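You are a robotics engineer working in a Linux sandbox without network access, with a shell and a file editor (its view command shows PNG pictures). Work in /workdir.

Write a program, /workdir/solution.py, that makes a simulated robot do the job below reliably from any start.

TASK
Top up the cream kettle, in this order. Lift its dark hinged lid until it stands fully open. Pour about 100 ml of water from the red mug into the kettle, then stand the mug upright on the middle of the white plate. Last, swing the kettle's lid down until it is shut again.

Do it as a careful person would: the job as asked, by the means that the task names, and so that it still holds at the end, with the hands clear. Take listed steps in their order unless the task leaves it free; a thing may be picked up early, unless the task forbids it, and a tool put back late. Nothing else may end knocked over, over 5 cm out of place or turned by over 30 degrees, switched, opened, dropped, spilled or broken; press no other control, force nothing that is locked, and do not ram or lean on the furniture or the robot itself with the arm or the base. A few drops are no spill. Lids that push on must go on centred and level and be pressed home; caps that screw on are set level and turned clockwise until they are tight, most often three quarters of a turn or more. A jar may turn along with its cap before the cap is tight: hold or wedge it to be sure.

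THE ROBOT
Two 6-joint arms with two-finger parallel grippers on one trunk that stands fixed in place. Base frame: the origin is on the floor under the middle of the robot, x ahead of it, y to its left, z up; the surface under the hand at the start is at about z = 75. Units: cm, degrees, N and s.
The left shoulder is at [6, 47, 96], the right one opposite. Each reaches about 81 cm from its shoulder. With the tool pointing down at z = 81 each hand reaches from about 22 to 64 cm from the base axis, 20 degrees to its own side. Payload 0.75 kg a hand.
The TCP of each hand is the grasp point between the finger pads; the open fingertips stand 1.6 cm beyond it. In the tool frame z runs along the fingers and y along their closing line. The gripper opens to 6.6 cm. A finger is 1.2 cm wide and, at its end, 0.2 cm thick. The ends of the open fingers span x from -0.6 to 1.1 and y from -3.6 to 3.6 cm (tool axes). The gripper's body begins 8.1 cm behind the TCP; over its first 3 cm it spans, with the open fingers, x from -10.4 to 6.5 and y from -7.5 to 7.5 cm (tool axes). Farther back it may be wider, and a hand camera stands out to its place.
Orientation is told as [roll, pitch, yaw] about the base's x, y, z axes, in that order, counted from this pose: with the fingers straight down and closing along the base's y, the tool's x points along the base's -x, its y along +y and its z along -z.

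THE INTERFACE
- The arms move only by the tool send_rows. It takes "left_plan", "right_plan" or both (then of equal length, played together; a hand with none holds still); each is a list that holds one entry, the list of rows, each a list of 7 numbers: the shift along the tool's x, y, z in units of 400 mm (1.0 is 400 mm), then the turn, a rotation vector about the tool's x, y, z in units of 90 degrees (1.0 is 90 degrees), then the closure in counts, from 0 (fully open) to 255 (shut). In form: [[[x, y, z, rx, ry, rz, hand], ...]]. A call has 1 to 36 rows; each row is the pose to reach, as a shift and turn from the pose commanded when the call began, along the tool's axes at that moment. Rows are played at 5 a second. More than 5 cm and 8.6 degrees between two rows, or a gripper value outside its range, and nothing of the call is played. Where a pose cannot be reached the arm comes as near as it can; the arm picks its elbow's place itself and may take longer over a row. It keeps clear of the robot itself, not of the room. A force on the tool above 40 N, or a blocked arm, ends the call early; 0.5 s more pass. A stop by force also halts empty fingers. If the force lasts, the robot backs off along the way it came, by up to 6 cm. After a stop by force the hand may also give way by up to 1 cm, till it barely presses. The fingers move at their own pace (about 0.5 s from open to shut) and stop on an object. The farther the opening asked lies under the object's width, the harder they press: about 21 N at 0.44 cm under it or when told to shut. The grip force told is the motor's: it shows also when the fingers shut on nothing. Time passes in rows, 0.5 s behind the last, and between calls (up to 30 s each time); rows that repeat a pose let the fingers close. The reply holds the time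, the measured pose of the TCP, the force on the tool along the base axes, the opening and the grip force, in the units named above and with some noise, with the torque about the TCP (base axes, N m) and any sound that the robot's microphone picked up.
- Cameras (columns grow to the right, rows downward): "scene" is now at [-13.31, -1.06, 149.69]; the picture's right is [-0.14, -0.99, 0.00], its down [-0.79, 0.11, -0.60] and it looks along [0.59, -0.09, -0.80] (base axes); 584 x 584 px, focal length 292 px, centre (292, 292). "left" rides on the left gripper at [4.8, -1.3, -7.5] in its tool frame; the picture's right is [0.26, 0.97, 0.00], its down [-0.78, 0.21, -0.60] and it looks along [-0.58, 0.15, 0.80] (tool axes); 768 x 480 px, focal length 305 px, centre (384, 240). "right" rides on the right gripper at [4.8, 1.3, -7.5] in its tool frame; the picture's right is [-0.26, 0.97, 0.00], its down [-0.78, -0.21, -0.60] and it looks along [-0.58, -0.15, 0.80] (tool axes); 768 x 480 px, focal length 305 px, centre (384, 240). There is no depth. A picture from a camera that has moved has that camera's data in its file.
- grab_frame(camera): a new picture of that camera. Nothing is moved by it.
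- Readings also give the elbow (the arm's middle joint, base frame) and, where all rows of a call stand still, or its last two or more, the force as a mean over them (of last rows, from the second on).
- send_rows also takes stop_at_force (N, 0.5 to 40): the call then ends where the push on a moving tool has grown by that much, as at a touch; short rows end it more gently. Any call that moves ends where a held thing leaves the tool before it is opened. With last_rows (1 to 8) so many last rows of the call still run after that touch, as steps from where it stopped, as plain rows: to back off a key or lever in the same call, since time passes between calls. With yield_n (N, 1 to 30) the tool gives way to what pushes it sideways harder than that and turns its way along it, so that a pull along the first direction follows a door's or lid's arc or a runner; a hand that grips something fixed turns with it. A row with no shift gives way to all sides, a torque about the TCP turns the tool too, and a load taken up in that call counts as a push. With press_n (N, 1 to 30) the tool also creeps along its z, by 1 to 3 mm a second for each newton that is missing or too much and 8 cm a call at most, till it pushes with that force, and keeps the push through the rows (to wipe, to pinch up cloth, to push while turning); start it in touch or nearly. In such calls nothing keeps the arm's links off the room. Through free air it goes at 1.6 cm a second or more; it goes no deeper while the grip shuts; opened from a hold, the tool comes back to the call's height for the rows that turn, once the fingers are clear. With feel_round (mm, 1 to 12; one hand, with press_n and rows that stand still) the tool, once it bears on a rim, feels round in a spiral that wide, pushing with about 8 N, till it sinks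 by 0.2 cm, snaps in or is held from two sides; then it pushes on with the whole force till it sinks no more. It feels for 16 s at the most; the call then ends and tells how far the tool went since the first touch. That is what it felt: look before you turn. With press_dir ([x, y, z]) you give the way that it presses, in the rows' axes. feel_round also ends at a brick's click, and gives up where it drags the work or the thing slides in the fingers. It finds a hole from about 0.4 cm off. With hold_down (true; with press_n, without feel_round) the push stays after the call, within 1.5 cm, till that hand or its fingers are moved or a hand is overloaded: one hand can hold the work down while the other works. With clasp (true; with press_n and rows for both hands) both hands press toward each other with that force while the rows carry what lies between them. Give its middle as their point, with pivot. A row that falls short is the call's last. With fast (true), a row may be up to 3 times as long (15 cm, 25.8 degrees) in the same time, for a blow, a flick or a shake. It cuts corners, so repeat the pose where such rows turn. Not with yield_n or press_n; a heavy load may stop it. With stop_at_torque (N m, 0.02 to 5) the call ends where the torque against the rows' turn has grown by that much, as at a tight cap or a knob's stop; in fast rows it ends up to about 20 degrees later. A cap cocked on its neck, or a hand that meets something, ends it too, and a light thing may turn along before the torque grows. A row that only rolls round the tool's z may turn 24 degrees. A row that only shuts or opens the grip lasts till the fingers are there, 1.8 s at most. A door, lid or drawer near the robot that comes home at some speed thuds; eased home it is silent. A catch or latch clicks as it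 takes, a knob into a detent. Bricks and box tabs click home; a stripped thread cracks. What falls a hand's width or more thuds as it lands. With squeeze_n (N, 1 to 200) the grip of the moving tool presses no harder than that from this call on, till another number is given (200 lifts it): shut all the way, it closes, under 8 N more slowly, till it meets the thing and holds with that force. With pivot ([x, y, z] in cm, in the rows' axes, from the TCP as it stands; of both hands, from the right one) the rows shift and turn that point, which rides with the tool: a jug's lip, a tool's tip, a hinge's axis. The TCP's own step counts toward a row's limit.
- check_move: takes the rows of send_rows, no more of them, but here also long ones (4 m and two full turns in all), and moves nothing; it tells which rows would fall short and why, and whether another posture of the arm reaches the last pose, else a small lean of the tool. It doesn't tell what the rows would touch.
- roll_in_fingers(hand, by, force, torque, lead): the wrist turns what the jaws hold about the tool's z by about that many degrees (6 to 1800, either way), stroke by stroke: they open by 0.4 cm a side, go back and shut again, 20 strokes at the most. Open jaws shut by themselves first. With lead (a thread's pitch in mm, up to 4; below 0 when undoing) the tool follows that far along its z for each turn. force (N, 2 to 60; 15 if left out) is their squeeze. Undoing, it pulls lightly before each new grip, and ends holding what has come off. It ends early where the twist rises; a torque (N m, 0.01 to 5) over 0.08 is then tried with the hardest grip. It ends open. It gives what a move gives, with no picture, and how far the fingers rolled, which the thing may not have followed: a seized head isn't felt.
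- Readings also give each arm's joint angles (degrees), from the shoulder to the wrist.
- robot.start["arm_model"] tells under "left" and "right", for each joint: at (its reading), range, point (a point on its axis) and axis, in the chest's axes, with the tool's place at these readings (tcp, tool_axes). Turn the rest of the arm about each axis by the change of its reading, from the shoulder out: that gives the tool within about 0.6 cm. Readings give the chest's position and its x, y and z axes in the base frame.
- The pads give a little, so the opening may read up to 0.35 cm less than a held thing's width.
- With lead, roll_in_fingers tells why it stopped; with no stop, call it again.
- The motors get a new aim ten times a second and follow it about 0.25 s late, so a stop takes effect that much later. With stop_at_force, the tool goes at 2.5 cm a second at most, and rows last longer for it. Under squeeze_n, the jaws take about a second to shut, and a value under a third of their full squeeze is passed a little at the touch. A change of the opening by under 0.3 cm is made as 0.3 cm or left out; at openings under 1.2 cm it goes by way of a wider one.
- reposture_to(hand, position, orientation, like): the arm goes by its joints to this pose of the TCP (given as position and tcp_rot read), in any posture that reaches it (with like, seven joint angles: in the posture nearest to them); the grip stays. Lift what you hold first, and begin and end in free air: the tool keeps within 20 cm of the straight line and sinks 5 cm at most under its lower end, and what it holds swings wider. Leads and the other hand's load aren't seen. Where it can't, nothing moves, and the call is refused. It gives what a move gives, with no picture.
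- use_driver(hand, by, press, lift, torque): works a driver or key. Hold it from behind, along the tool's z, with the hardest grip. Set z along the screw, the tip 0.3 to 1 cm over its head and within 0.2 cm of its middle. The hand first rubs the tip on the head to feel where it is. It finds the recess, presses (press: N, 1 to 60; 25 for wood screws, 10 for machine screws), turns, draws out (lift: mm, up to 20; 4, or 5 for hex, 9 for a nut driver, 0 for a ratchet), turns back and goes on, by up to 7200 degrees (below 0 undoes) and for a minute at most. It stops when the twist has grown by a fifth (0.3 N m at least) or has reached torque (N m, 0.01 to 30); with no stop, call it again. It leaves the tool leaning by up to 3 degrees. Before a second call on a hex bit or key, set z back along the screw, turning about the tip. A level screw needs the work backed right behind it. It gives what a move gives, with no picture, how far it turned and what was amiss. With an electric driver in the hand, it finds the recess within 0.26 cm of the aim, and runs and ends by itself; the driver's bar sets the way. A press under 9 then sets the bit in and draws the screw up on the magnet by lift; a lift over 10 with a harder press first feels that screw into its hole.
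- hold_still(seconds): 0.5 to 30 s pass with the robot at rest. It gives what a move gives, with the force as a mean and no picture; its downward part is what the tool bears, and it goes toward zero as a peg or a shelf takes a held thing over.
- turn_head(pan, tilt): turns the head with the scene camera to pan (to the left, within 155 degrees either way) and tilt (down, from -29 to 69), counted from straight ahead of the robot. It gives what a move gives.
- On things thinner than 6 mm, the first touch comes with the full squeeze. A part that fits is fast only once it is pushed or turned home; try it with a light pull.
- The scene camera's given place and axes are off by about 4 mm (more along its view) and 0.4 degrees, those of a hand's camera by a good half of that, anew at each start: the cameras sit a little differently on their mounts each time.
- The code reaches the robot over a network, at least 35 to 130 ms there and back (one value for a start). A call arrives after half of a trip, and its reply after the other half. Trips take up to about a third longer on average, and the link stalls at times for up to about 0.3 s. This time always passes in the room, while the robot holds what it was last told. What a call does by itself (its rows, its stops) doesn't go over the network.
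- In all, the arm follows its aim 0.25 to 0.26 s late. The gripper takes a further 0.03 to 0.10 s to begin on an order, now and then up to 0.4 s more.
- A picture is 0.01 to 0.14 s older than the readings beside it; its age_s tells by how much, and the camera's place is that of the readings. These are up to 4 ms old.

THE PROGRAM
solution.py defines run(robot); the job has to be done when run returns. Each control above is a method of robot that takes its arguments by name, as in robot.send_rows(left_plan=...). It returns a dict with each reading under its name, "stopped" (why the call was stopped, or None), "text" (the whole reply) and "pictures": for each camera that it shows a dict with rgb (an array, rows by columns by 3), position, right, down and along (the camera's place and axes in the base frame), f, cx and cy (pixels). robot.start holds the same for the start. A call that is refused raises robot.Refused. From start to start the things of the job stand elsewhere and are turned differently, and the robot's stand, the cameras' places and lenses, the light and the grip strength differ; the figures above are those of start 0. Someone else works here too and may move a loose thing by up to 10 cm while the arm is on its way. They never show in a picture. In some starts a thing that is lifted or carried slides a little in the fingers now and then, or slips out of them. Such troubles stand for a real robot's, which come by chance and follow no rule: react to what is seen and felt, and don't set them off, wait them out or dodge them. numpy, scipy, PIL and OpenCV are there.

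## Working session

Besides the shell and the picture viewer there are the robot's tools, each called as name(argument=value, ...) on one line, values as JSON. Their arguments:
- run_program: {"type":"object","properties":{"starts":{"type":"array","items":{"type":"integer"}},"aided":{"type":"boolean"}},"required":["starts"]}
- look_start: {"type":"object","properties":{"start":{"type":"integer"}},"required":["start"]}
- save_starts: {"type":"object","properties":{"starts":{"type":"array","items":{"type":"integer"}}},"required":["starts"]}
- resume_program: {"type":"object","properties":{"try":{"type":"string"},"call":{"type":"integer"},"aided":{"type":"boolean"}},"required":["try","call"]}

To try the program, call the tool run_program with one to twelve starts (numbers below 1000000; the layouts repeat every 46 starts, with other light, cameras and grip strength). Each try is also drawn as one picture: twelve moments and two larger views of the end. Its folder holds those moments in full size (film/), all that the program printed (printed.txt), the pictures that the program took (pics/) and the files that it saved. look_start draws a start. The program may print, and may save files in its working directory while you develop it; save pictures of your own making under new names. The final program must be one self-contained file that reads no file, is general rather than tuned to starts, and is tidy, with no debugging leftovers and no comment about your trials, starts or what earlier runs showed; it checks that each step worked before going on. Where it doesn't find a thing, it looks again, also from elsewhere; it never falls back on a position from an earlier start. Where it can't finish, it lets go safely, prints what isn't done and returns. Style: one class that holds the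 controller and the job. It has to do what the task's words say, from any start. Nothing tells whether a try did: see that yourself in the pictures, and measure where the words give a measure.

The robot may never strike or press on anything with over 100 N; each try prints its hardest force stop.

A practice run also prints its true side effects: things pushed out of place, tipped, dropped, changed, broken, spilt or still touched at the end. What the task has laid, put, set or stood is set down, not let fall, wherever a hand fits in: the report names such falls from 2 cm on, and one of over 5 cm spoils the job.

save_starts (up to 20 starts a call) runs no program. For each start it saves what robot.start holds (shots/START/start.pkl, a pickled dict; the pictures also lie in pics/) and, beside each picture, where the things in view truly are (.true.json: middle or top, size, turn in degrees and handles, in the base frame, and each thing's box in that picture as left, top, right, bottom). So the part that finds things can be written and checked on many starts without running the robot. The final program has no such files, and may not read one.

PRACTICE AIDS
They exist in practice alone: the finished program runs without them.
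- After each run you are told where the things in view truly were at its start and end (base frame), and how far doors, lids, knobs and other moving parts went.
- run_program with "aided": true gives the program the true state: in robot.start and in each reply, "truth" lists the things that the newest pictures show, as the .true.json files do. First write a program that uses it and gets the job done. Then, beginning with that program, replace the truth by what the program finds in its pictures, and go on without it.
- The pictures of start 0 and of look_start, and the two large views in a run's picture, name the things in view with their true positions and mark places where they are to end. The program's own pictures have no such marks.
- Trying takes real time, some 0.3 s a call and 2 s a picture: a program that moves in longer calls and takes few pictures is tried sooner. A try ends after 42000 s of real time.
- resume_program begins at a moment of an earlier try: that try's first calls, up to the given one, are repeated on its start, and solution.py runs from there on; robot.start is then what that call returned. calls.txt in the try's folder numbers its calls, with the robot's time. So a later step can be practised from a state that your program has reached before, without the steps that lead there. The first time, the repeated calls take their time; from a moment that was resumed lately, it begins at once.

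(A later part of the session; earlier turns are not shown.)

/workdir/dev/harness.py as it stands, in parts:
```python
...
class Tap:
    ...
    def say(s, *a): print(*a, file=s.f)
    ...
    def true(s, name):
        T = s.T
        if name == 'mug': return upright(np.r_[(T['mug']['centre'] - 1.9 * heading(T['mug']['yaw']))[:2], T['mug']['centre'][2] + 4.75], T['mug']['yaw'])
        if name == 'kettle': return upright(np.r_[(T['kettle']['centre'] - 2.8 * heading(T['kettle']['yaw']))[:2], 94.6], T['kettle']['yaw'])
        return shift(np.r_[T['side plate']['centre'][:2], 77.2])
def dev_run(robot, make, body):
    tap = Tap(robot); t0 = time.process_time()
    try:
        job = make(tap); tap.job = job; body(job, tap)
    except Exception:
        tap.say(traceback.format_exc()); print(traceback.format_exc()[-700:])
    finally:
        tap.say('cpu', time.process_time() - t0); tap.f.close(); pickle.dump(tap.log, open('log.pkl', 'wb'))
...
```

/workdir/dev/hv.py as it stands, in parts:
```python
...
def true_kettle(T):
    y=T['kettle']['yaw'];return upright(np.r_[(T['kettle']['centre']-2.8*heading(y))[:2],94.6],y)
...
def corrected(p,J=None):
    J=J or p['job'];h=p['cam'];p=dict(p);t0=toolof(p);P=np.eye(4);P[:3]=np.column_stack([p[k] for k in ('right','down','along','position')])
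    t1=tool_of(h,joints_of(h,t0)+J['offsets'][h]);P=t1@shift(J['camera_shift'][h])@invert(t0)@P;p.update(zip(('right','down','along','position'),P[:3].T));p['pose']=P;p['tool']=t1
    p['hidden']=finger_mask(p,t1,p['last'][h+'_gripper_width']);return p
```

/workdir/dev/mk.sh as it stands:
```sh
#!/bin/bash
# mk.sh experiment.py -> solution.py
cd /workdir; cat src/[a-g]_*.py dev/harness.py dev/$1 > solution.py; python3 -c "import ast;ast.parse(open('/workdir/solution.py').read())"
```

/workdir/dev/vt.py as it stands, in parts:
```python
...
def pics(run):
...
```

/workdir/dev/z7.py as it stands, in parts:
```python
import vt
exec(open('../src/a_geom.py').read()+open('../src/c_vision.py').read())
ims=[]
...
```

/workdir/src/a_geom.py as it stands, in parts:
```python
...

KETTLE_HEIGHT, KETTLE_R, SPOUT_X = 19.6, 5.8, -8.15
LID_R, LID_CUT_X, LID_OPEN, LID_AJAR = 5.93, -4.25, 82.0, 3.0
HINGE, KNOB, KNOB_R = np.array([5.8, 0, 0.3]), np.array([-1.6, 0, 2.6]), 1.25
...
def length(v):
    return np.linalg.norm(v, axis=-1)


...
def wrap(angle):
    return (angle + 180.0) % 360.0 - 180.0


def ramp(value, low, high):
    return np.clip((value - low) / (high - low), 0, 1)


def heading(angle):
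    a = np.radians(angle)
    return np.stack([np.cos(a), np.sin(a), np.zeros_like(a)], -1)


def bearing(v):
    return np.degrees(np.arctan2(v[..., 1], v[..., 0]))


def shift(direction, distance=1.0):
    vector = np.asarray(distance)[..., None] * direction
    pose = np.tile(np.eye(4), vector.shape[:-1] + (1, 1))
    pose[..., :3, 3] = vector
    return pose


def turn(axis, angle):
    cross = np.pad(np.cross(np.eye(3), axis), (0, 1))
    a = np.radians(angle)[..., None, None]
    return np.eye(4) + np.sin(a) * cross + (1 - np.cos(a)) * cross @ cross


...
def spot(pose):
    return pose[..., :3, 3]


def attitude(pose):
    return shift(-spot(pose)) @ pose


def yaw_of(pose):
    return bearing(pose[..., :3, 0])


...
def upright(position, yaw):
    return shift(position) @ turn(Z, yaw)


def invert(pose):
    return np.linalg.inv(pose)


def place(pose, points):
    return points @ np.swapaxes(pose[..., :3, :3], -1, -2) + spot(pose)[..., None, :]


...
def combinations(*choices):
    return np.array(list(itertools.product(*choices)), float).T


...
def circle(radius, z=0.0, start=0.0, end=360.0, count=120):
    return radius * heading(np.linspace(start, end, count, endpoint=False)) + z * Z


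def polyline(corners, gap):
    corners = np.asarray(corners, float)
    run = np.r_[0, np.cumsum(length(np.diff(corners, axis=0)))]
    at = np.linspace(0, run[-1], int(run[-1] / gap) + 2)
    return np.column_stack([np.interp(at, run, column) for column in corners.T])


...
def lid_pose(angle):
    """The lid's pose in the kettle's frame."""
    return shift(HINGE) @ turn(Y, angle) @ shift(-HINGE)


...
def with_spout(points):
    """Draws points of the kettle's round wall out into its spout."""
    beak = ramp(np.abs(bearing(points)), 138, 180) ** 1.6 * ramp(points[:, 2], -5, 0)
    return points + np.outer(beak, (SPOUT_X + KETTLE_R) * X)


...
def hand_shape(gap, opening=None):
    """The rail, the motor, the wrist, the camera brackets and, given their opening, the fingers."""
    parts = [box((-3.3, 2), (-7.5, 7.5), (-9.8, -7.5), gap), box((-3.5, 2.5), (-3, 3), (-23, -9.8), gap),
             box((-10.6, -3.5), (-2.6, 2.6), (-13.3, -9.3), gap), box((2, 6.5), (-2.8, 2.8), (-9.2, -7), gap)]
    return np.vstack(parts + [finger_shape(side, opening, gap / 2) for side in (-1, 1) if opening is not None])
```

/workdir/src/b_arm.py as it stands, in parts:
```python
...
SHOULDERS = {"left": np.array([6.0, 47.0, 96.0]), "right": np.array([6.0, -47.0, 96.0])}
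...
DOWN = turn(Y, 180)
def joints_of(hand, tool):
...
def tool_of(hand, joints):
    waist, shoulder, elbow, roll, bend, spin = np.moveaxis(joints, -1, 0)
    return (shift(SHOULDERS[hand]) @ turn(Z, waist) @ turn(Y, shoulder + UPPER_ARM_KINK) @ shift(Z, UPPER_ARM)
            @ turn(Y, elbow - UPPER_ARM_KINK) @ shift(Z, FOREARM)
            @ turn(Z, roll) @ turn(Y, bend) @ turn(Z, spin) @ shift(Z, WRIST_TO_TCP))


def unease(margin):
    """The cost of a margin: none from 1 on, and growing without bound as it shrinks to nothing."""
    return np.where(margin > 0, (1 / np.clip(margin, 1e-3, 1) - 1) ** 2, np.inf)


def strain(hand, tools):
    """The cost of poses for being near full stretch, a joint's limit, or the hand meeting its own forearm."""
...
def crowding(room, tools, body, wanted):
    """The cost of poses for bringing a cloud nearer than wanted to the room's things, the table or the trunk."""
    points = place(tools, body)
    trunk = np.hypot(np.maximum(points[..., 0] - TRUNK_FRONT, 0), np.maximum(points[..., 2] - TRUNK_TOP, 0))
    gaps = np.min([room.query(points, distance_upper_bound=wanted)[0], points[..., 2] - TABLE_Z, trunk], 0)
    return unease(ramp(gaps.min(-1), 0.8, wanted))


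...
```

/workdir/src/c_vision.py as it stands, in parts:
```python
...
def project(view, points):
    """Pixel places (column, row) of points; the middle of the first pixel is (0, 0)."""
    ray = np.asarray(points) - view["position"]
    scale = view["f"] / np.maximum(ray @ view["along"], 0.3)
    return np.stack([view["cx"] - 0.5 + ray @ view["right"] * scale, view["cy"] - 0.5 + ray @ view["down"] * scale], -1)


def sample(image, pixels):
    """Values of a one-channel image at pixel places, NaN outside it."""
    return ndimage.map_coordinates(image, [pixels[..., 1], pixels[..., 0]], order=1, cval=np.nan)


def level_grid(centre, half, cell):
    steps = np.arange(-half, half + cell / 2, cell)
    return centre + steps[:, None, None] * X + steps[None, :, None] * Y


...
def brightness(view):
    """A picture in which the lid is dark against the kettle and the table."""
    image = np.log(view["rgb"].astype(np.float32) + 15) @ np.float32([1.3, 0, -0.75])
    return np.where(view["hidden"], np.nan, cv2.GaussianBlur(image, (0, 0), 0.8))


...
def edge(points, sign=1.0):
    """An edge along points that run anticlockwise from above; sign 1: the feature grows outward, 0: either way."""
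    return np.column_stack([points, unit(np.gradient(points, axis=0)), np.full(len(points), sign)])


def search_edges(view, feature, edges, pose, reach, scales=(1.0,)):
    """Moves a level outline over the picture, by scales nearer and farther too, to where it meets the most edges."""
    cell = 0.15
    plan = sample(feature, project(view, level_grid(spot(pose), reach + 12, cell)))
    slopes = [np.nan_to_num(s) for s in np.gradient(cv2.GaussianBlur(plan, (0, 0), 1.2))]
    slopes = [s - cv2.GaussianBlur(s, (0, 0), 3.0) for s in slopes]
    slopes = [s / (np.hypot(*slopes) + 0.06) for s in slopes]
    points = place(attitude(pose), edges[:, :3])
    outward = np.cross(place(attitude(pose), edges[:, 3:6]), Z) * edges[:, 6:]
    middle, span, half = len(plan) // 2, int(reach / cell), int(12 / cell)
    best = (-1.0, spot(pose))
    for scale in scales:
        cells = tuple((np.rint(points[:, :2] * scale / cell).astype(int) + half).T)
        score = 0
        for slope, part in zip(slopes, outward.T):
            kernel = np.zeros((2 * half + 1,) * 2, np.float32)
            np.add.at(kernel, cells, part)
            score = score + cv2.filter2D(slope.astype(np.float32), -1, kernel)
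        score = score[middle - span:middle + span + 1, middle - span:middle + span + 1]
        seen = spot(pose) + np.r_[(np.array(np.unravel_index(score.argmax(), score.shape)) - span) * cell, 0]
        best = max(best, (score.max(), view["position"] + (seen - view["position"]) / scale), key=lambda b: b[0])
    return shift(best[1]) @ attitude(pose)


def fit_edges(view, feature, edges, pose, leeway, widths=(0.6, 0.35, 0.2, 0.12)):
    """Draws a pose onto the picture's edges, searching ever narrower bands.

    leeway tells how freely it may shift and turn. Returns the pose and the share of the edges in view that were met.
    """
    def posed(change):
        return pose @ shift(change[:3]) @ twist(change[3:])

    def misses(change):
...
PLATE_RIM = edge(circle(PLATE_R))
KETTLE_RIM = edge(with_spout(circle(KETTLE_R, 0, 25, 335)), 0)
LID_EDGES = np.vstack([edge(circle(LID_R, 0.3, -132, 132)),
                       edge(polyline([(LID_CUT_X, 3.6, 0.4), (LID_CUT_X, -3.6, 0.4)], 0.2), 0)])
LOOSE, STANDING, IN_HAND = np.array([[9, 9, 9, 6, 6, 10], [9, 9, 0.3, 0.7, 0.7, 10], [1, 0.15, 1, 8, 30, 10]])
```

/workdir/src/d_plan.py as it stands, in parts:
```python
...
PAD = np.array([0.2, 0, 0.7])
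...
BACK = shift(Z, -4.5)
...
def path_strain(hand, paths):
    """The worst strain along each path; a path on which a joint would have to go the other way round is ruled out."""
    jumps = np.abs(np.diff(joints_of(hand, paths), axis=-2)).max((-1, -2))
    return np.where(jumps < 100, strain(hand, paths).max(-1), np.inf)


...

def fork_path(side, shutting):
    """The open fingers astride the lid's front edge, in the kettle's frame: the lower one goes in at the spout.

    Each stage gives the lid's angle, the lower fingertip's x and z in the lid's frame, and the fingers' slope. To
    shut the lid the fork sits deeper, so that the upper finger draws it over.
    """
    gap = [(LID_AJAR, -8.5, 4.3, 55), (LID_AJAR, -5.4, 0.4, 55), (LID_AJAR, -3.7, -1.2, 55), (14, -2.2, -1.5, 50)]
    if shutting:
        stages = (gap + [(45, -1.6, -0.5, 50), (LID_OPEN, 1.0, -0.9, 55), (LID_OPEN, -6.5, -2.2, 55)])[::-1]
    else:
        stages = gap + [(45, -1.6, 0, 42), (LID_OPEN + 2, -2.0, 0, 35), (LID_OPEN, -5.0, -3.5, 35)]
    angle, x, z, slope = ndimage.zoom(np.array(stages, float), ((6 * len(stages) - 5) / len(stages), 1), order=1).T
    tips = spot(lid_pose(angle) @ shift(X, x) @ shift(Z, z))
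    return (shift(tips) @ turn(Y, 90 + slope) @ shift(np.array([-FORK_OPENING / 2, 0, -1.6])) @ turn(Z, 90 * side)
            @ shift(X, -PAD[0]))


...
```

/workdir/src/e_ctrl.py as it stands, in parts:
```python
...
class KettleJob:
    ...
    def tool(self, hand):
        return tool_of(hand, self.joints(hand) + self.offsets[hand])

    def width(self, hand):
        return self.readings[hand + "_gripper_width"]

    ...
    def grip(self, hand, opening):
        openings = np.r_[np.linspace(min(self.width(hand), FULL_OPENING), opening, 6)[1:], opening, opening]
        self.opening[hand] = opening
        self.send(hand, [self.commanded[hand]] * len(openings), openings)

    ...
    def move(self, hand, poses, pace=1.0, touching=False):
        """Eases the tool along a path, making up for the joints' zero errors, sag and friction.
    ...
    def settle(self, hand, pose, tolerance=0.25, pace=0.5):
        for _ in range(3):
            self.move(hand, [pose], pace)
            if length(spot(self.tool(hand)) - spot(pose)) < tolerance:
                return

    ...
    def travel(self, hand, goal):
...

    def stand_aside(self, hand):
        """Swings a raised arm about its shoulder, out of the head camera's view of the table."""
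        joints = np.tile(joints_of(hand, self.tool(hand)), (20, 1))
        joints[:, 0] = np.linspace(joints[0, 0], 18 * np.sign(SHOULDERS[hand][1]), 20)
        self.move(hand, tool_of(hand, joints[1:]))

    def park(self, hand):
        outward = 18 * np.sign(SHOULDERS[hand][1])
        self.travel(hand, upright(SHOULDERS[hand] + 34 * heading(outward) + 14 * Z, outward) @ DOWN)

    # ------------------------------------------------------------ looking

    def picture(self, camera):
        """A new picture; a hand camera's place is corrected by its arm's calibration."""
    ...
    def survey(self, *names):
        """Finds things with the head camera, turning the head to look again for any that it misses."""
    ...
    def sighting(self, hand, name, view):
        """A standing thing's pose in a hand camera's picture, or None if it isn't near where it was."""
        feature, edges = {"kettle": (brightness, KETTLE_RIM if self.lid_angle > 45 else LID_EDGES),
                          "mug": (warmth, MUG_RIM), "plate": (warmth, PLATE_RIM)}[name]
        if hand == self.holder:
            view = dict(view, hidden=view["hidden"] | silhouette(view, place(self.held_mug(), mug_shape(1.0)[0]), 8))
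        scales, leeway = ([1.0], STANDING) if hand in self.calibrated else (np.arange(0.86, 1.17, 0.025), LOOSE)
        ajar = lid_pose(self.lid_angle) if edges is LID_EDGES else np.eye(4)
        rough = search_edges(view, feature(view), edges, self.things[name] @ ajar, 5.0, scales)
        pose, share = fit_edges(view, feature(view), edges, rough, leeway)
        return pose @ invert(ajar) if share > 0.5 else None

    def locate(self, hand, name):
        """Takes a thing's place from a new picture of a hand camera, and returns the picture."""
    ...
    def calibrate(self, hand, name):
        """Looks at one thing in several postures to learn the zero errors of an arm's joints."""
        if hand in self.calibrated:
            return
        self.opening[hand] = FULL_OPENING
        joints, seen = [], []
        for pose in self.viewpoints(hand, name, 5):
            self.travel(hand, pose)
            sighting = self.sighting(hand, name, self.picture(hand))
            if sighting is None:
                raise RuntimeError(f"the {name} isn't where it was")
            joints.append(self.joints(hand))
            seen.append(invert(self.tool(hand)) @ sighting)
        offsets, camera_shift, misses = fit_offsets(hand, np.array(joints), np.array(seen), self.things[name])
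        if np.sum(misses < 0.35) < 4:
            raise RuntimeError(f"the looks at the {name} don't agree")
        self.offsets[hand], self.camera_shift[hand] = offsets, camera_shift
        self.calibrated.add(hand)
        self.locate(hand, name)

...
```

View /workdir/v/a.png

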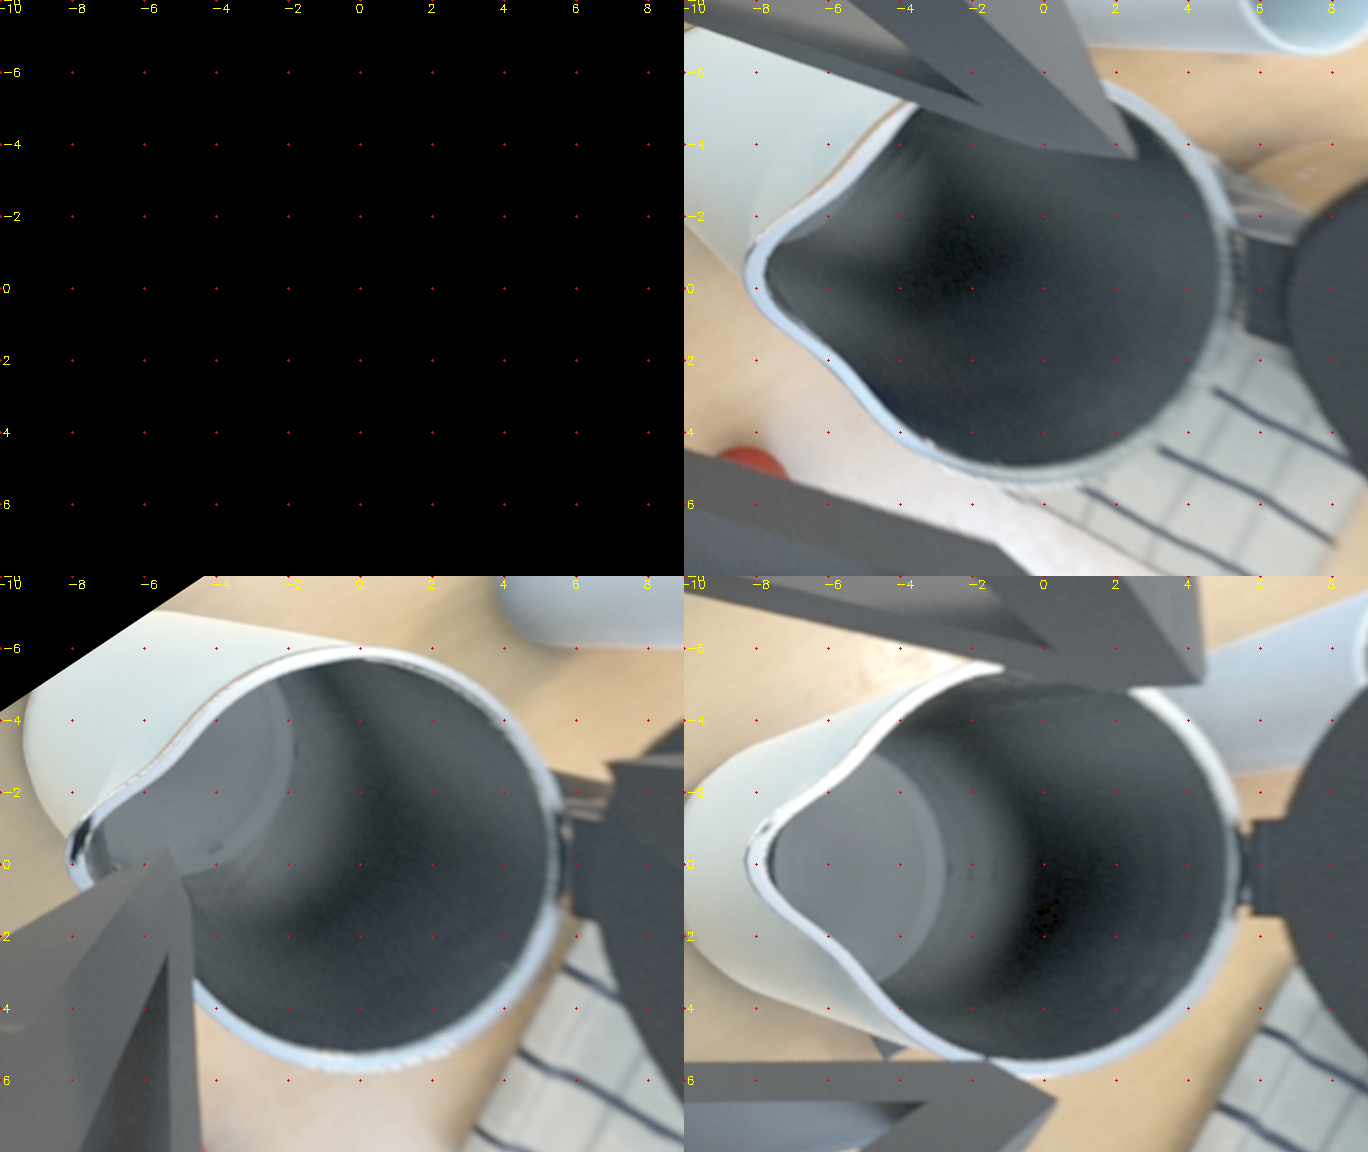

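```bash
cd /workdir; python3 - <<'E'
import re
def sub(f,a,b):
    s=open(f).read(); assert a in s,(f,a); open(f,'w').write(s.replace(a,b))
sub('src/a_geom.py','KETTLE_HEIGHT, KETTLE_R, SPOUT_X = 19.6, 5.8, -8.15','KETTLE_HEIGHT, KETTLE_R, MOUTH_R, SPOUT_REACH = 19.6, 5.85, 5.45, 2.15')
sub('src/a_geom.py','''    beak = ramp(np.abs(bearing(points)), 138, 180) ** 1.6 * ramp(points[:, 2], -5, 0)
    return points + np.outer(beak, (SPOUT_X + KETTLE_R) * X)''','''    beak = np.exp(-(bearing(-points) / 20) ** 2) * ramp(points[:, 2], -5, 0)
    return points + SPOUT_REACH * beak[:, None] * heading(bearing(points))''')
s=open('src/c_vision.py').read()
a=s.index('def search_edges');b=s.index('def fit_edges')
s=s[:a]+'''def search_edges(view, feature, edges, pose, reach, scales):
    """Moves a level outline over the picture, by scales nearer and farther too; gives the poses that meet most edges."""
    cell, half, span = 0.15, 80, int(reach / 0.15)
    plan = sample(feature, project(view, level_grid(spot(pose), (span + half) * cell, cell)))
    slopes = [np.nan_to_num(s) for s in np.gradient(cv2.GaussianBlur(plan, (0, 0), 1.2))]
    slopes = [s - cv2.GaussianBlur(s, (0, 0), 3.0) for s in slopes]
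    slopes = [np.float32(s / (np.hypot(*slopes) + 0.025)) for s in slopes]
    points = place(attitude(pose), edges[:, :3])
    outward = np.cross(place(attitude(pose), edges[:, 3:6]), Z) * edges[:, 6:]
    scores = np.zeros((len(scales), 2 * span + 1, 2 * span + 1))
    for score, scale in zip(scores, scales):
        for slope, part in zip(slopes, outward.T):
            kernel = np.zeros((2 * half + 1,) * 2, np.float32)
            np.add.at(kernel, tuple((np.rint(points[:, :2] * scale / cell).astype(int) + half).T), part)
            score += cv2.filter2D(slope, -1, kernel)[half:-half, half:-half]
    peaks = np.argwhere(scores == ndimage.maximum_filter(scores, (5, 7, 7)))
    poses = []
    for layer, *cells in peaks[np.argsort(-scores[tuple(peaks.T)])[:5]]:
        seen = spot(pose) + np.r_[(np.array(cells) - span) * cell, 0]
        poses.append(shift(view["position"] + (seen - view["position"]) / scales[layer]) @ attitude(pose))
    return poses


'''+s[b:]
a=s.index('KETTLE_RIM =');b=s.index('LOOSE, STANDING')
s=s[:a]+'''MOUTH_RIM = edge(with_spout(circle(MOUTH_R, 0, 20, 340)))
LID_EDGES = np.vstack([edge(circle(LID_R, 0.3, -132, 132)), edge(with_spout(circle(MOUTH_R, 0, 148, 214, 36))),
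                       edge(polyline([(LID_CUT_X, 3.6, 0.4), (LID_CUT_X, -3.6, 0.4)], 0.2), 0)])
'''+s[b:]
open('src/c_vision.py','w').write(s)
sub('src/e_ctrl.py','KETTLE_RIM','MOUTH_RIM')
sub('src/e_ctrl.py','''        ajar = lid_pose(self.lid_angle) if edges is LID_EDGES else np.eye(4)
        rough = search_edges(view, feature(view), edges, self.things[name] @ ajar, 5.0, scales)
        pose, share = fit_edges(view, feature(view), edges, rough, leeway)
        return pose @ invert(ajar) if share > 0.5 else None
''','''        image = feature(view)
        pose, share = max((fit_edges(view, image, edges, rough, leeway)
                           for rough in search_edges(view, image, edges, self.things[name], 5.0, scales)), key=lambda fit: fit[1])
        return pose if share > 0.5 else None
''')
E
cd dev; cat > q4.py <<'E'
from hv import *
import os
for run in sorted(os.listdir('/workdir/runs')):
    if run<'010': continue
    o=[]
    for q in vt.pics(run):
        if q['cam']=='scene' or 'viewpoints' in q['tag'] or not q['job'] or 'kettle' not in q['job']['things'] or 'kettle' not in q['T']: continue
        J=q['job'];p=corrected(q);K=J['things']['kettle']
        if length(spot(K)-p['position'])>24 or J['holder'] or (spot(K)-p['position'])@p['along']<8: continue
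        E=MOUTH_RIM if q['T']['kettle lid']['now']>45 else LID_EDGES
        cal=q['cam'] in J['calibrated'];f=brightness(p)
        fits=[fit_edges(p,f,E,r,STANDING if cal else LOOSE) for r in search_edges(p,f,E,K,5.,[1.] if cal else np.arange(.86,1.17,.025))]
        i=int(np.argmax([x[1] for x in fits]));P=fits[i][0]
        other=max([x[1] for x in fits if length(spot(x[0])-spot(P))>1]+[0])
        T=true_kettle(q['T'])
        o.append(f"{q['call']}{'c' if cal else ''}{'o' if E is MOUTH_RIM else ''}#{i} {fits[i][1]:.2f}/{other:.2f} d{length(spot(P)-spot(T)):.1f} y{wrap(yaw_of(P)-yaw_of(T)):.0f}")
    if o: print(run,' | '.join(o))
E
time python3 q4.py
```

```text
Traceback (most recent call last):
  File "/workdir/dev/q4.py", line 8, in <module>
    J=q['job'];p=corrected(q);K=J['things']['kettle']
                 ~~~~~~~~~^^^
  File "/workdir/dev/hv.py", line 22, in corrected
    t1=tool_of(h,joints_of(h,t0)+J['offsets'][h]);P=t1@shift(J['camera_shift'][h])@invert(t0)@P;p.update(zip(('right','down','along','position'),P[:3].T));p['pose']=P;p['tool']=t1
                                 ~^^^^^^^^^^^
KeyError: 'offsets'

real	0m0.723s
user	0m0.606s
sys	0m0.117s
```

```bash
cd /workdir/dev; sed -i "s/or not q\['job'\] or/or not q['job'] or 'offsets' not in q['job'] or/" q4.py; time python3 q4.py
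```

```text
012_start13 182c#0 0.00/0.00 d3.8 y0
013_start1 6#3 0.87/0.70 d0.7 y3 | 8#0 0.86/0.33 d0.7 y4 | 11#0 0.79/0.54 d0.7 y3 | 14#2 0.83/0.54 d0.3 y2 | 16#0 0.86/0.53 d0.3 y3 | 17c#0 0.76/0.17 d0.6 y2 | 23c#0 0.80/0.13 d0.6 y-2 | 34c#0 0.79/0.12 d0.7 y-2 | 51c#0 0.89/0.22 d0.8 y1 | 55c#0 0.81/0.17 d0.8 y1 | 57c#0 0.66/0.16 d0.8 y2 | 73c#0 0.73/0.15 d0.5 y-3 | 85c#0 0.85/0.18 d0.6 y1
013_start21 6#2 0.76/0.41 d1.0 y1 | 9#2 0.75/0.42 d1.4 y-1 | 13#0 0.69/0.50 d1.5 y1 | 15#0 0.67/0.44 d2.9 y4 | 18#0 0.78/0.46 d0.7 y-0 | 19c#0 0.72/0.19 d0.7 y-4 | 25c#0 0.86/0.21 d0.7 y-4
014_start12 6#0 0.83/0.48 d0.3 y-2 | 9#0 0.76/0.32 d0.7 y-2 | 12#1 0.77/0.47 d0.5 y1 | 15#2 0.74/0.57 d1.2 y-3 | 17#0 0.81/0.26 d0.3 y-2 | 18c#0 0.75/0.22 d0.8 y-3 | 22c#0 0.73/0.20 d0.7 y-4 | 29c#4 0.77/0.22 d1.0 y-4 | 38c#1 0.46/0.35 d1.6 y5 | 47c#0 0.43/0.31 d1.6 y5 | 55c#2 0.67/0.22 d1.1 y-4 | 65c#0 0.30/0.19 d2.0 y2 | 72c#4 0.43/0.20 d0.8 y7 | 79c#0 0.56/0.26 d1.2 y-3
015_start1 6#3 0.86/0.71 d0.7 y3 | 8#0 0.88/0.43 d0.6 y4 | 11#0 0.78/0.53 d0.8 y3 | 14#4 0.81/0.57 d0.5 y0 | 16#0 0.85/0.49 d0.4 y3 | 17c#0 0.76/0.16 d0.6 y2 | 23c#0 0.84/0.14 d0.6 y1 | 33c#0 0.78/0.15 d0.7 y1 | 49co#3 0.96/0.20 d0.7 y4 | 53co#0 0.98/0.13 d0.7 y4 | 55co#1 0.87/0.27 d0.8 y3 | 69c#0 0.77/0.17 d0.7 y-1 | 77c#0 0.79/0.15 d0.6 y0
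015_start33 7#0 0.79/0.32 d0.6 y-0 | 10#2 0.74/0.25 d0.8 y-3 | 13#4 0.79/0.37 d0.3 y-4 | 16#0 0.86/0.64 d0.9 y-3 | 18#1 0.84/0.22 d0.6 y-1 | 19c#0 0.81/0.20 d0.7 y1 | 21c#0 0.83/0.27 d0.6 y1 | 33c#0 0.84/0.22 d0.7 y1 | 49c#1 0.73/0.20 d0.8 y-1 | 51c#0 0.77/0.21 d0.9 y-2 | 55c#0 0.63/0.24 d0.7 y-4 | 70c#0 0.84/0.24 d0.6 y2 | 80c#0 0.84/0.22 d0.6 y1
015_start4 6#0 0.75/0.45 d0.5 y-1 | 8#0 0.70/0.55 d0.9 y-5 | 11#3 0.77/0.23 d0.5 y1 | 14#1 0.83/0.49 d1.3 y-4 | 16#3 0.86/0.26 d0.9 y-3 | 17c#0 0.85/0.23 d0.7 y-3 | 23c#0 0.71/0.18 d0.7 y-2
016_start14 6#0 0.90/0.62 d1.0 y-4 | 8#4 0.78/0.53 d1.7 y-3 | 11#0 0.83/0.53 d0.7 y-0 | 14#0 0.88/0.39 d1.2 y1 | 16#0 0.75/0.48 d0.8 y-4 | 17c#0 0.68/0.22 d0.7 y-4 | 21c#0 0.75/0.19 d0.9 y-1
016_start16 7#4 0.86/0.43 d0.6 y1 | 10#0 0.82/0.33 d1.6 y2 | 12#2 0.81/0.27 d0.2 y-0 | 16#0 0.79/0.54 d1.1 y0 | 18#0 0.74/0.44 d1.1 y-3 | 19c#0 0.71/0.18 d1.7 y1 | 22c#0 0.65/0.19 d1.8 y1
016_start22 6#4 0.80/0.44 d0.8 y0 | 9#0 0.78/0.58 d0.7 y3 | 11#0 0.76/0.58 d1.8 y3
016_start24 6#1 0.78/0.64 d0.4 y-4 | 9#0 0.75/0.47 d0.6 y-1 | 13#3 0.80/0.46 d1.3 y-2 | 15#0 0.86/0.21 d1.1 y-0 | 18#2 0.69/0.53 d0.3 y-4 | 19c#0 0.71/0.20 d0.5 y-1 | 22c#0 0.76/0.22 d0.6 y-3
016_start33 7#0 0.83/0.19 d0.6 y-1 | 10#1 0.80/0.24 d0.8 y-2 | 13#0 0.81/0.47 d0.3 y-4 | 16#0 0.84/0.55 d0.9 y-3 | 18#1 0.85/0.20 d0.5 y-1 | 19c#0 0.81/0.21 d0.7 y1 | 23c#3 0.52/0.26 d0.9 y-1
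016_start4 6#0 0.77/0.46 d0.5 y-1 | 8#0 0.75/0.52 d0.9 y-5 | 11#0 0.77/0.18 d0.5 y1 | 14#0 0.82/0.46 d1.3 y-3 | 16#0 0.90/0.25 d0.9 y-4 | 17c#0 0.89/0.23 d0.7 y-3 | 21c#2 0.83/0.16 d0.6 y0
016_start6 7#1 0.75/0.28 d1.0 y-1
real	0m56.506s
user	0m53.023s
sys	0m0.468s
```

```bash
cd /workdir; cat > dev/ed.py <<'E'
def sub(f,a,b):
    f='/workdir/'+f;s=open(f).read(); assert s.count(a)==1,(f,a,s.count(a)); open(f,'w').write(s.replace(a,b))
def between(f,a,b,new):
    f='/workdir/'+f;s=open(f).read(); i=s.index(a); j=len(s) if b is None else s.index(b,i+1); open(f,'w').write(s[:i]+new+s[j:])
E
cd dev; python3 - <<'E'
from ed import *
between('src/e_ctrl.py','    def stand_aside','    def park','''    def stand_aside(self, hand):
        """Draws a raised arm in and swings it about its shoulder, out of the head camera's view of the table."""
        parked = joints_of(hand, parking(hand))
        for moving in ([0, 1, 1, 1, 1, 0], [1, 0, 0, 0, 0, 1]):
            for _ in range(8):
                joints = joints_of(hand, self.tool(hand))
                try:
                    self.move(hand, tool_of(hand, np.linspace(joints, np.where(moving, parked, joints), 20)[1:]))
                    break
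                except RuntimeError:  # the friction of an outstretched arm can read as a push
                    continue

''')
between('src/e_ctrl.py','    def park','    # ---','''    def park(self, hand):
        self.travel(hand, parking(hand))

''')
sub('src/b_arm.py','def unease','''def parking(hand):
    outward = 18 * np.sign(SHOULDERS[hand][1])
    return upright(SHOULDERS[hand] + 30 * heading(outward) + 19 * Z, outward) @ DOWN


def unease''')
sub('src/e_ctrl.py','''            if sighting is None:
                raise RuntimeError(f"the {name} isn't where it was")
            joints.append(self.joints(hand))
            seen.append(invert(self.tool(hand)) @ sighting)
''','''            if sighting is not None:
                joints.append(self.joints(hand))
                seen.append(invert(self.tool(hand)) @ sighting)
        if len(seen) < 4:
            raise RuntimeError(f"the {name} isn't where it was")
''')
sub('src/d_plan.py','def fork_path','''def pry_grip(swivel, side, lean):
    """The fingertips between the kettle's rim and the lid's knob, in the kettle's frame, set to spread the two apart."""
    return (shift(KNOB) @ turn(Z, swivel) @ shift(np.array([-2.6, 0, -1.6])) @ turn(Y, 142) @ turn(Z, 90 * side)
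            @ turn(Y, lean) @ shift(np.array([-PAD[0], 0, -0.85])))


def fork_path''')
E
cat > e13.py <<'E'
def body(j, tap):
    h = 'left'
    j.stand_aside('left'); j.stand_aside('right'); j.survey('kettle', 'mug', 'plate')
    j.calibrate(h, 'kettle'); K0 = tap.true('kettle')
    def st():
        c = place(invert(K0), np.array([tap.T['kettle lid']['centre']]))[0]; K = j.things['kettle']
        return ' | w%.1f g%.0f L%.1f t%d x%.1f z%.1f tip%s' % (j.width(h), j.readings['left_grip_force'], tap.T['kettle lid']['now'], tap.T['kettle']['tilt'], c[0], c[2] - .3, place(invert(K) @ j.tool(h), np.array([[.2, 0, .85]]))[0].round(1))
    C = combinations(range(-20, 21, 10), (-1, 1), range(-40, 41, 10))
    P = j.things['kettle'] @ pry_grip(*C); P = np.stack([P @ BACK, P], 1)
    c = path_strain(h, P) + (C[0] / 20) ** 2 + (C[2] / 35) ** 2; i = c.argmin(); g = pry_grip(*C[:, i]); tap.say('== grip', C[:, i], c[i].round(1))
    j.opening[h] = 2.0
    j.travel(h, j.things['kettle'] @ g @ BACK); j.locate(h, 'kettle')
    j.settle(h, j.things['kettle'] @ g @ shift(Z, -2), .15); j.settle(h, j.things['kettle'] @ g, .15, .3); j.picture(h); j.picture('scene')
    o = '== pry' + st()
    for w in (3.0, 3.6, 4.2, 4.8):
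        j.grip(h, w); j.picture(h); o += st()
    j.grip(h, 2.0); j.move(h, [j.tool(h) @ BACK], .5); j.picture(h); tap.say(o + st())
def run(robot): dev_run(robot, Dev, body)
E
./mk.sh e13.py
```

```text
(no output)
```

run_program(starts=[4,14,33], aided=true)

```text
start 4: the program ran to its end; ended at 110 s after 41 calls; force stops 0; side effects: none; picture: runs/017_start4/film.png
truly, at the start (base frame, cm): kettle lid middle [60.3, 23.7, 94.9], turned to -0.0 degrees (shut 0.0, open 82.0); mug middle [39.9, -8.9, 79.7], turned -147.0 degrees; kettle middle [60.6, 26.5, 84.8], turned 84.0 degrees; side plate middle [36.4, -31.3, 76.1], turned 162.0 degrees
truly, at the end (base frame, cm): kettle lid middle [60.3, 23.7, 94.9], turned to -0.0 degrees (shut 0.0, open 82.0); mug middle [39.9, -8.9, 79.7], turned -147.0 degrees; kettle middle [60.6, 26.5, 84.8], turned 85.0 degrees; side plate middle [36.4, -31.3, 76.1], turned 162.0 degrees; mug middle [78.9, 21.3, 79.8], turned -20.0 degrees; lid middle [62.0, 47.0, 85.3], turned -80.0 degrees; choc spread jar middle [62.0, 47.0, 80.5], turned -80.0 degrees; salt drum lid middle [86.5, 35.5, 92.8], turned -65.0 degrees; steel mixing bowl middle [82.6, -3.5, 80.2], turned -90.0 degrees; salt drum middle [86.5, 35.5, 84.0], turned -65.0 degrees; checked tea towel middle [72.9, -10.7, 75.2], its own corners [[67.0, -29.5, 75.1], [66.9, -29.4, 75.3], [92.4, -13.5, 75.3], [92.5, -13.6, 75.1]], 51% lying open; chocolate-smeared mug middle [94.5, 15.8, 79.8], turned -39.0 degrees
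truly, parts that move: kettle lid turns from 0 (shut) to 82 (open) degrees: -0 at the start, -0 to 0.2 on the way, -0 at the end; kettle switch turns from 0 (shut) to 14 (open) degrees: -0 at the start, -0 to -0 on the way, -0 at the end; kitchen scale tare button slides from 0 (shut) to 2 (open) mm: -0 at the start, -0 to -0 on the way, -0 at the end

start 14: the program ran to its end; ended at 98 s after 40 calls; force stops 0; side effects: none; picture: runs/017_start14/film.png
truly, at the start (base frame, cm): kettle lid middle [53.3, 25.5, 94.9], turned to -0.0 degrees (shut 0.0, open 82.0); mug middle [39.6, 4.6, 79.7], turned 73.0 degrees; kettle middle [53.7, 28.3, 84.8], turned 84.0 degrees; side plate middle [37.8, -29.5, 76.1], turned -140.0 degrees
truly, at the end (base frame, cm): kettle lid middle [53.3, 25.5, 95.2], turned to 2.9 degrees (shut 0.0, open 82.0); mug middle [39.6, 4.6, 79.7], turned 73.0 degrees; kettle middle [53.6, 28.3, 84.8], turned 84.0 degrees; side plate middle [37.8, -29.5, 76.1], turned -140.0 degrees; lid middle [62.0, 47.0, 85.3], turned -80.0 degrees; choc spread jar middle [62.0, 47.0, 80.5], turned -80.0 degrees; salt drum lid middle [86.4, 35.5, 92.8], turned -65.0 degrees; salt drum middle [86.4, 35.5, 84.0], turned -65.0 degrees; steel mixing bowl middle [82.6, -3.5, 80.2], turned -90.0 degrees; checked tea towel middle [72.9, -10.7, 75.2], its own corners [[67.0, -29.5, 75.1], [66.9, -29.4, 75.3], [92.4, -13.5, 75.3], [92.5, -13.6, 75.1]], 51% lying open
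truly, parts that move: kettle lid turns from 0 (shut) to 82 (open) degrees: -0 at the start, -0 to 10 on the way, 2.9 at the end; kettle switch turns from 0 (shut) to 14 (open) degrees: -0 at the start, -0 to -0 on the way, -0 at the end; kitchen scale tare button slides from 0 (shut) to 2 (open) mm: -0 at the start, -0 to -0 on the way, -0 at the end

start 33: the program ran to its end; ended at 92 s after 44 calls; force stops 0; side effects: none; picture: runs/017_start33/film.png
truly, at the start (base frame, cm): kettle lid middle [47.9, 14.3, 94.9], turned to -0.0 degrees (shut 0.0, open 82.0); mug middle [29.4, -14.2, 79.7], turned 45.0 degrees; kettle middle [48.5, 11.5, 84.8], turned -77.0 degrees; side plate middle [28.8, -37.5, 76.1], turned 15.0 degrees; teaspoon middle [30.0, 65.0, 75.7], turned -90.0 degrees; kettle switch middle [39.6, 7.0, 77.2], turned to -0.0 degrees (shut 0.0, open 14.0); dial middle [50.0, 74.5, 79.8], turned to 0.0 degrees (shut 0.0, open 355.0)
truly, at the end (base frame, cm): kettle lid middle [48.0, 14.4, 95.2], turned to 2.9 degrees (shut 0.0, open 82.0); mug middle [29.4, -14.2, 79.7], turned 45.0 degrees; kettle middle [48.6, 11.6, 84.8], turned -76.0 degrees; side plate middle [28.8, -37.5, 76.1], turned 15.0 degrees; lid middle [52.0, 37.0, 85.3], turned -80.0 degrees; choc spread jar middle [52.0, 37.0, 80.5], turned -80.0 degrees; kettle switch middle [39.8, 7.0, 77.2], turned to 0.0 degrees (shut 0.0, open 14.0); salt drum lid middle [76.5, 25.5, 92.8], turned -65.0 degrees; mug middle [68.9, 11.3, 79.8], turned -20.0 degrees; salt drum middle [76.5, 25.5, 84.0], turned -65.0 degrees; kitchen scale tare button middle [55.8, 49.9, 76.9], slid to -0.0 (shut 0.0, open 0.2); kitchen scale middle [64.0, 56.0, 75.9],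 turned -86.0 degrees
truly, parts that move: kettle lid turns from 0 (shut) to 82 (open) degrees: -0 at the start, -0 to 9.6 on the way, 2.9 at the end; kettle switch turns from 0 (shut) to 14 (open) degrees: -0 at the start, -0 to -0 on the way, 0 at the end; dial turns from 0 (shut) to 355 (open) degrees: 0 at the start, 0 to 0 on the way, 0 at the end; kitchen scale tare button slides from 0 (shut) to 2 (open) mm: -0 at the start, -0 to -0 on the way, -0 at the end
```

```bash
cd /workdir/runs; for r in 017*; do echo $r; grep -E "^==|Error|stopped|CAL" $r/dev.txt | cut -c1-600; done
```

```text
017_start14
     CAL left [ 0.48 -0.04  0.12  0.55 -2.18 -0.07] [-0.14 -0.12 -0.15]
== grip [ 0. -1. 20.] 0.4
== pry | w2.0 g0 L-0.0 t0 x-0.0 z0.0 tip[-4.2 -0.   1. ] | w3.0 g0 L-0.0 t0 x-0.0 z0.0 tip[-4.  -0.   1.2] | w3.1 g0 L0.1 t0 x-0.0 z0.0 tip[-4.  -0.   1.2] | w3.9 g0 L6.7 t0 x-0.0 z0.6 tip[-3.9 -0.1  1.6] | w4.5 g0 L10.0 t0 x0.1 z1.0 tip[-3.9 -0.1  1.9] | w2.0 g0 L2.9 t0 x-0.0 z0.3 tip[-6.9  1.6  4.8]
017_start33
     CAL left [ 0.65 -0.03  0.04 -0.42  1.33 -0.63] [-0.08  0.05 -0.07]
== grip [ 0. -1.  0.] 0.0
== pry | w2.0 g0 L-0.0 t0 x-0.1 z0.0 tip[-4.3  0.1  0.7] | w2.9 g0 L-0.0 t0 x-0.0 z0.0 tip[-4.1  0.   1. ] | w3.2 g0 L0.1 t0 x-0.1 z0.0 tip[-4.1 -0.   1.1] | w4.0 g0 L6.5 t0 x-0.0 z0.6 tip[-4.   0.   1.6] | w4.7 g0 L9.6 t0 x-0.0 z0.9 tip[-4.1  0.1  1.9] | w2.0 g0 L2.9 t0 x-0.1 z0.3 tip[-7.3 -0.1  4.4]
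017_start4
     CAL left [ 0.1   0.05  0.01 -0.65  0.77  0.32] [-0.05 -0.22  0.1 ]
== grip [-10.  -1.  30.] 1.0
== pry | w2.0 g0 L-0.0 t0 x-0.0 z0.0 tip[-4.2  0.5  0.9] | w3.0 g0 L-0.0 t0 x-0.0 z0.0 tip[-4.1  0.4  1.1] | w3.4 g0 L0.1 t0 x-0.0 z0.0 tip[-4.   0.4  1.2] | w3.4 g0 L0.2 t0 x-0.0 z0.0 tip[-4.   0.4  1.2] | w3.4 g0 L0.1 t0 x-0.0 z0.0 tip[-4.   0.4  1.2] | w2.0 g0 L-0.0 t0 x-0.0 z0.0 tip[-6.3  3.3  3.1]
```

```bash
cd /workdir/dev; cat > e13.py <<'E'
def body(j, tap):
    h = 'left'
    j.stand_aside('left'); j.stand_aside('right'); j.survey('kettle', 'mug', 'plate')
    j.calibrate(h, 'kettle'); K0 = tap.true('kettle')
    def st():
        c = place(invert(K0), np.array([tap.T['kettle lid']['centre']]))[0]; K = j.things['kettle']; T = invert(K) @ j.tool(h)
        return '\n==   w%.1f g%.0f L%.1f t%d xyz%s tip%s slope%.0f F%s %s' % (j.width(h), j.readings['left_grip_force'], tap.T['kettle lid']['now'], tap.T['kettle']['tilt'], (c - .3 * Z).round(1), place(T, np.array([[.2, 0, .85]]))[0].round(1), np.degrees(np.arctan(T[0, 1] / T[2, 1])), (j.readings['left_force'] @ K[:3, :3]).round(), j.readings.get('heard') or '')
    C = combinations(range(-20, 21, 10), (-1, 1), range(-40, 41, 10))
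    P = j.things['kettle'] @ pry_grip(*C); P = np.stack([P @ BACK, P], 1)
    c = path_strain(h, P) + (C[0] / 20) ** 2 + (C[2] / 35) ** 2; i = c.argmin(); g = pry_grip(*C[:, i]); tap.say('== grip', C[:, i], c[i].round(1))
    j.opening[h] = 2.0
    j.travel(h, j.things['kettle'] @ g @ BACK); j.locate(h, 'kettle')
    j.settle(h, j.things['kettle'] @ g @ shift(Z, -2), .15); j.settle(h, j.things['kettle'] @ g, .15, .3)
    o = '== pry' + st()
    j.grip(h, 4.8); o += st()
    A = np.array([-5.65, 0, -.15])
    for a in (5, 10, 15, 20, 25):
        if j.width(h) > 4.2: break
        j.move(h, [j.things['kettle'] @ shift(A) @ turn(Y, -a) @ shift(-A) @ g], .4, touching=True); o += st()
    j.grip(h, 2.0); j.move(h, [j.tool(h) @ BACK], .5); j.picture(h); tap.say(o + st())
    if tap.T['kettle lid']['now'] < 2: return
    C = combinations((-2.4, 2.4), range(0, 360, 15), range(-30, 31, 10))
    P = j.things['kettle'] @ shift(np.array([-3.2, 0, 1.0])) @ shift(Y, C[0]) @ turn(Z, C[1]) @ DOWN @ turn(Y, C[2]) @ shift(np.array([-.25, 0, -1.6]))
    c = strain(h, P) + (C[2] / 30) ** 2 + crowding(cKDTree(place(j.things['kettle'], KNOB[None])), P, hand_shape(1., 0), 2.0) - joints_of(h, P)[:, 2] / 40; i = c.argmin(); tap.say('== press', C[:, i], c[i].round(1), joints_of(h, P[i]).round())
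    j.opening[h] = 0; j.travel(h, shift(Z, 4.5) @ P[i]); j.settle(h, shift(Z, 1) @ P[i]); o = ''
    try:
        for d in range(1, 8):
            j.move(h, [shift(Z, -d) @ P[i]], .3, touching=True); o += st()
            if j.readings.get('heard'): break
    except RuntimeError as e: o += str(e)[:80] + st()
    j.move(h, [shift(Z, 4) @ P[i]], .5, touching=True); tap.say(o + st())
def run(robot): dev_run(robot, Dev, body)
E
./mk.sh e13.py
```

```text
(no output)
```

run_program(starts=[4,14,33], aided=true)

```text
start 4: the program ran to its end; ended at 84 s after 37 calls; force stops 0; side effects: none; picture: runs/018_start4/film.png
truly, at the start (base frame, cm): kettle lid middle [60.3, 23.7, 94.9], turned to -0.0 degrees (shut 0.0, open 82.0); mug middle [39.9, -8.9, 79.7], turned -147.0 degrees; kettle middle [60.6, 26.5, 84.8], turned 84.0 degrees; side plate middle [36.4, -31.3, 76.1], turned 162.0 degrees
truly, at the end (base frame, cm): kettle lid middle [60.3, 23.7, 94.9], turned to -0.0 degrees (shut 0.0, open 82.0); mug middle [39.9, -8.9, 79.7], turned -147.0 degrees; kettle middle [60.5, 26.5, 84.8], turned 85.0 degrees; side plate middle [36.4, -31.3, 76.1], turned 162.0 degrees; mug middle [78.9, 21.3, 79.8], turned -20.0 degrees; lid middle [62.0, 47.0, 85.3], turned -80.0 degrees; choc spread jar middle [62.0, 47.0, 80.5], turned -80.0 degrees; salt drum middle [86.5, 35.5, 84.0], turned -65.0 degrees; steel mixing bowl middle [82.6, -3.5, 80.2], turned -90.0 degrees; chocolate-smeared mug middle [94.5, 15.8, 79.8], turned -39.0 degrees; checked tea towel middle [72.9, -10.7, 75.2], its own corners [[67.0, -29.5, 75.1], [66.9, -29.4, 75.3], [92.4, -13.5, 75.3], [92.5, -13.6, 75.1]], 51% lying open
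truly, parts that move: kettle lid turns from 0 (shut) to 82 (open) degrees: -0 at the start, -0 to 9.3 on the way, -0 at the end; kettle switch turns from 0 (shut) to 14 (open) degrees: -0 at the start, -0 to -0 on the way, -0 at the end; kitchen scale tare button slides from 0 (shut) to 2 (open) mm: -0 at the start, -0 to -0 on the way, -0 at the end

start 14: the program ran to its end; ended at 105 s after 43 calls; force stops 0; side effects: none; picture: runs/018_start14/film.png
truly, at the start (base frame, cm): kettle lid middle [53.3, 25.5, 94.9], turned to -0.0 degrees (shut 0.0, open 82.0); mug middle [39.6, 4.6, 79.7], turned 73.0 degrees; kettle middle [53.7, 28.3, 84.8], turned 84.0 degrees; side plate middle [37.8, -29.5, 76.1], turned -140.0 degrees
truly, at the end (base frame, cm): kettle lid middle [53.3, 25.5, 94.9], turned to -0.0 degrees (shut 0.0, open 82.0); mug middle [39.6, 4.6, 79.7], turned 73.0 degrees; kettle middle [53.6, 28.2, 84.8], turned 84.0 degrees; side plate middle [37.8, -29.5, 76.1], turned -140.0 degrees; lid middle [62.0, 47.0, 85.3], turned -80.0 degrees; choc spread jar middle [62.0, 47.0, 80.5], turned -80.0 degrees; mug middle [78.9, 21.3, 79.8], turned -20.0 degrees; salt drum lid middle [86.4, 35.5, 92.8], turned -65.0 degrees; salt drum middle [86.4, 35.5, 84.0], turned -65.0 degrees
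truly, parts that move: kettle lid turns from 0 (shut) to 82 (open) degrees: -0 at the start, -0 to 9.1 on the way, -0 at the end; kettle switch turns from 0 (shut) to 14 (open) degrees: -0 at the start, -0 to -0 on the way, -0 at the end; kitchen scale tare button slides from 0 (shut) to 2 (open) mm: -0 at the start, -0 to -0 on the way, -0 at the end

start 33: the program ran to its end; ended at 104 s after 41 calls; force stops 0; side effects: none; picture: runs/018_start33/film.png
truly, at the start (base frame, cm): kettle lid middle [47.9, 14.3, 94.9], turned to -0.0 degrees (shut 0.0, open 82.0); mug middle [29.4, -14.2, 79.7], turned 45.0 degrees; kettle middle [48.5, 11.5, 84.8], turned -77.0 degrees; side plate middle [28.8, -37.5, 76.1], turned 15.0 degrees; teaspoon middle [30.0, 65.0, 75.7], turned -90.0 degrees; kettle switch middle [39.6, 7.0, 77.2], turned to -0.0 degrees (shut 0.0, open 14.0); dial middle [50.0, 74.5, 79.8], turned to 0.0 degrees (shut 0.0, open 355.0)
truly, at the end (base frame, cm): kettle lid middle [47.9, 14.3, 94.9], turned to -0.0 degrees (shut 0.0, open 82.0); mug middle [29.4, -14.2, 79.7], turned 45.0 degrees; kettle middle [48.5, 11.5, 84.8], turned -77.0 degrees; side plate middle [28.8, -37.5, 76.1], turned 15.0 degrees; lid middle [52.0, 37.0, 85.3], turned -80.0 degrees; kettle switch middle [39.6, 7.1, 77.2], turned to 0.0 degrees (shut 0.0, open 14.0); choc spread jar middle [52.0, 37.0, 80.5], turned -80.0 degrees; mug middle [68.9, 11.3, 79.8], turned -20.0 degrees; salt drum lid middle [76.5, 25.5, 92.8], turned -65.0 degrees; salt drum middle [76.5, 25.5, 84.0], turned -65.0 degrees; kitchen scale tare button middle [55.8, 49.9, 76.9], slid to -0.0 (shut 0.0, open 0.2)
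truly, parts that move: kettle lid turns from 0 (shut) to 82 (open) degrees: -0 at the start, -0 to 6.1 on the way, -0 at the end; kettle switch turns from 0 (shut) to 14 (open) degrees: -0 at the start, -0 to -0 on the way, 0 at the end; dial turns from 0 (shut) to 355 (open) degrees: 0 at the start, 0 to 0 on the way, 0 at the end; kitchen scale tare button slides from 0 (shut) to 2 (open) mm: -0 at the start, -0 to -0 on the way, -0 at the end
```

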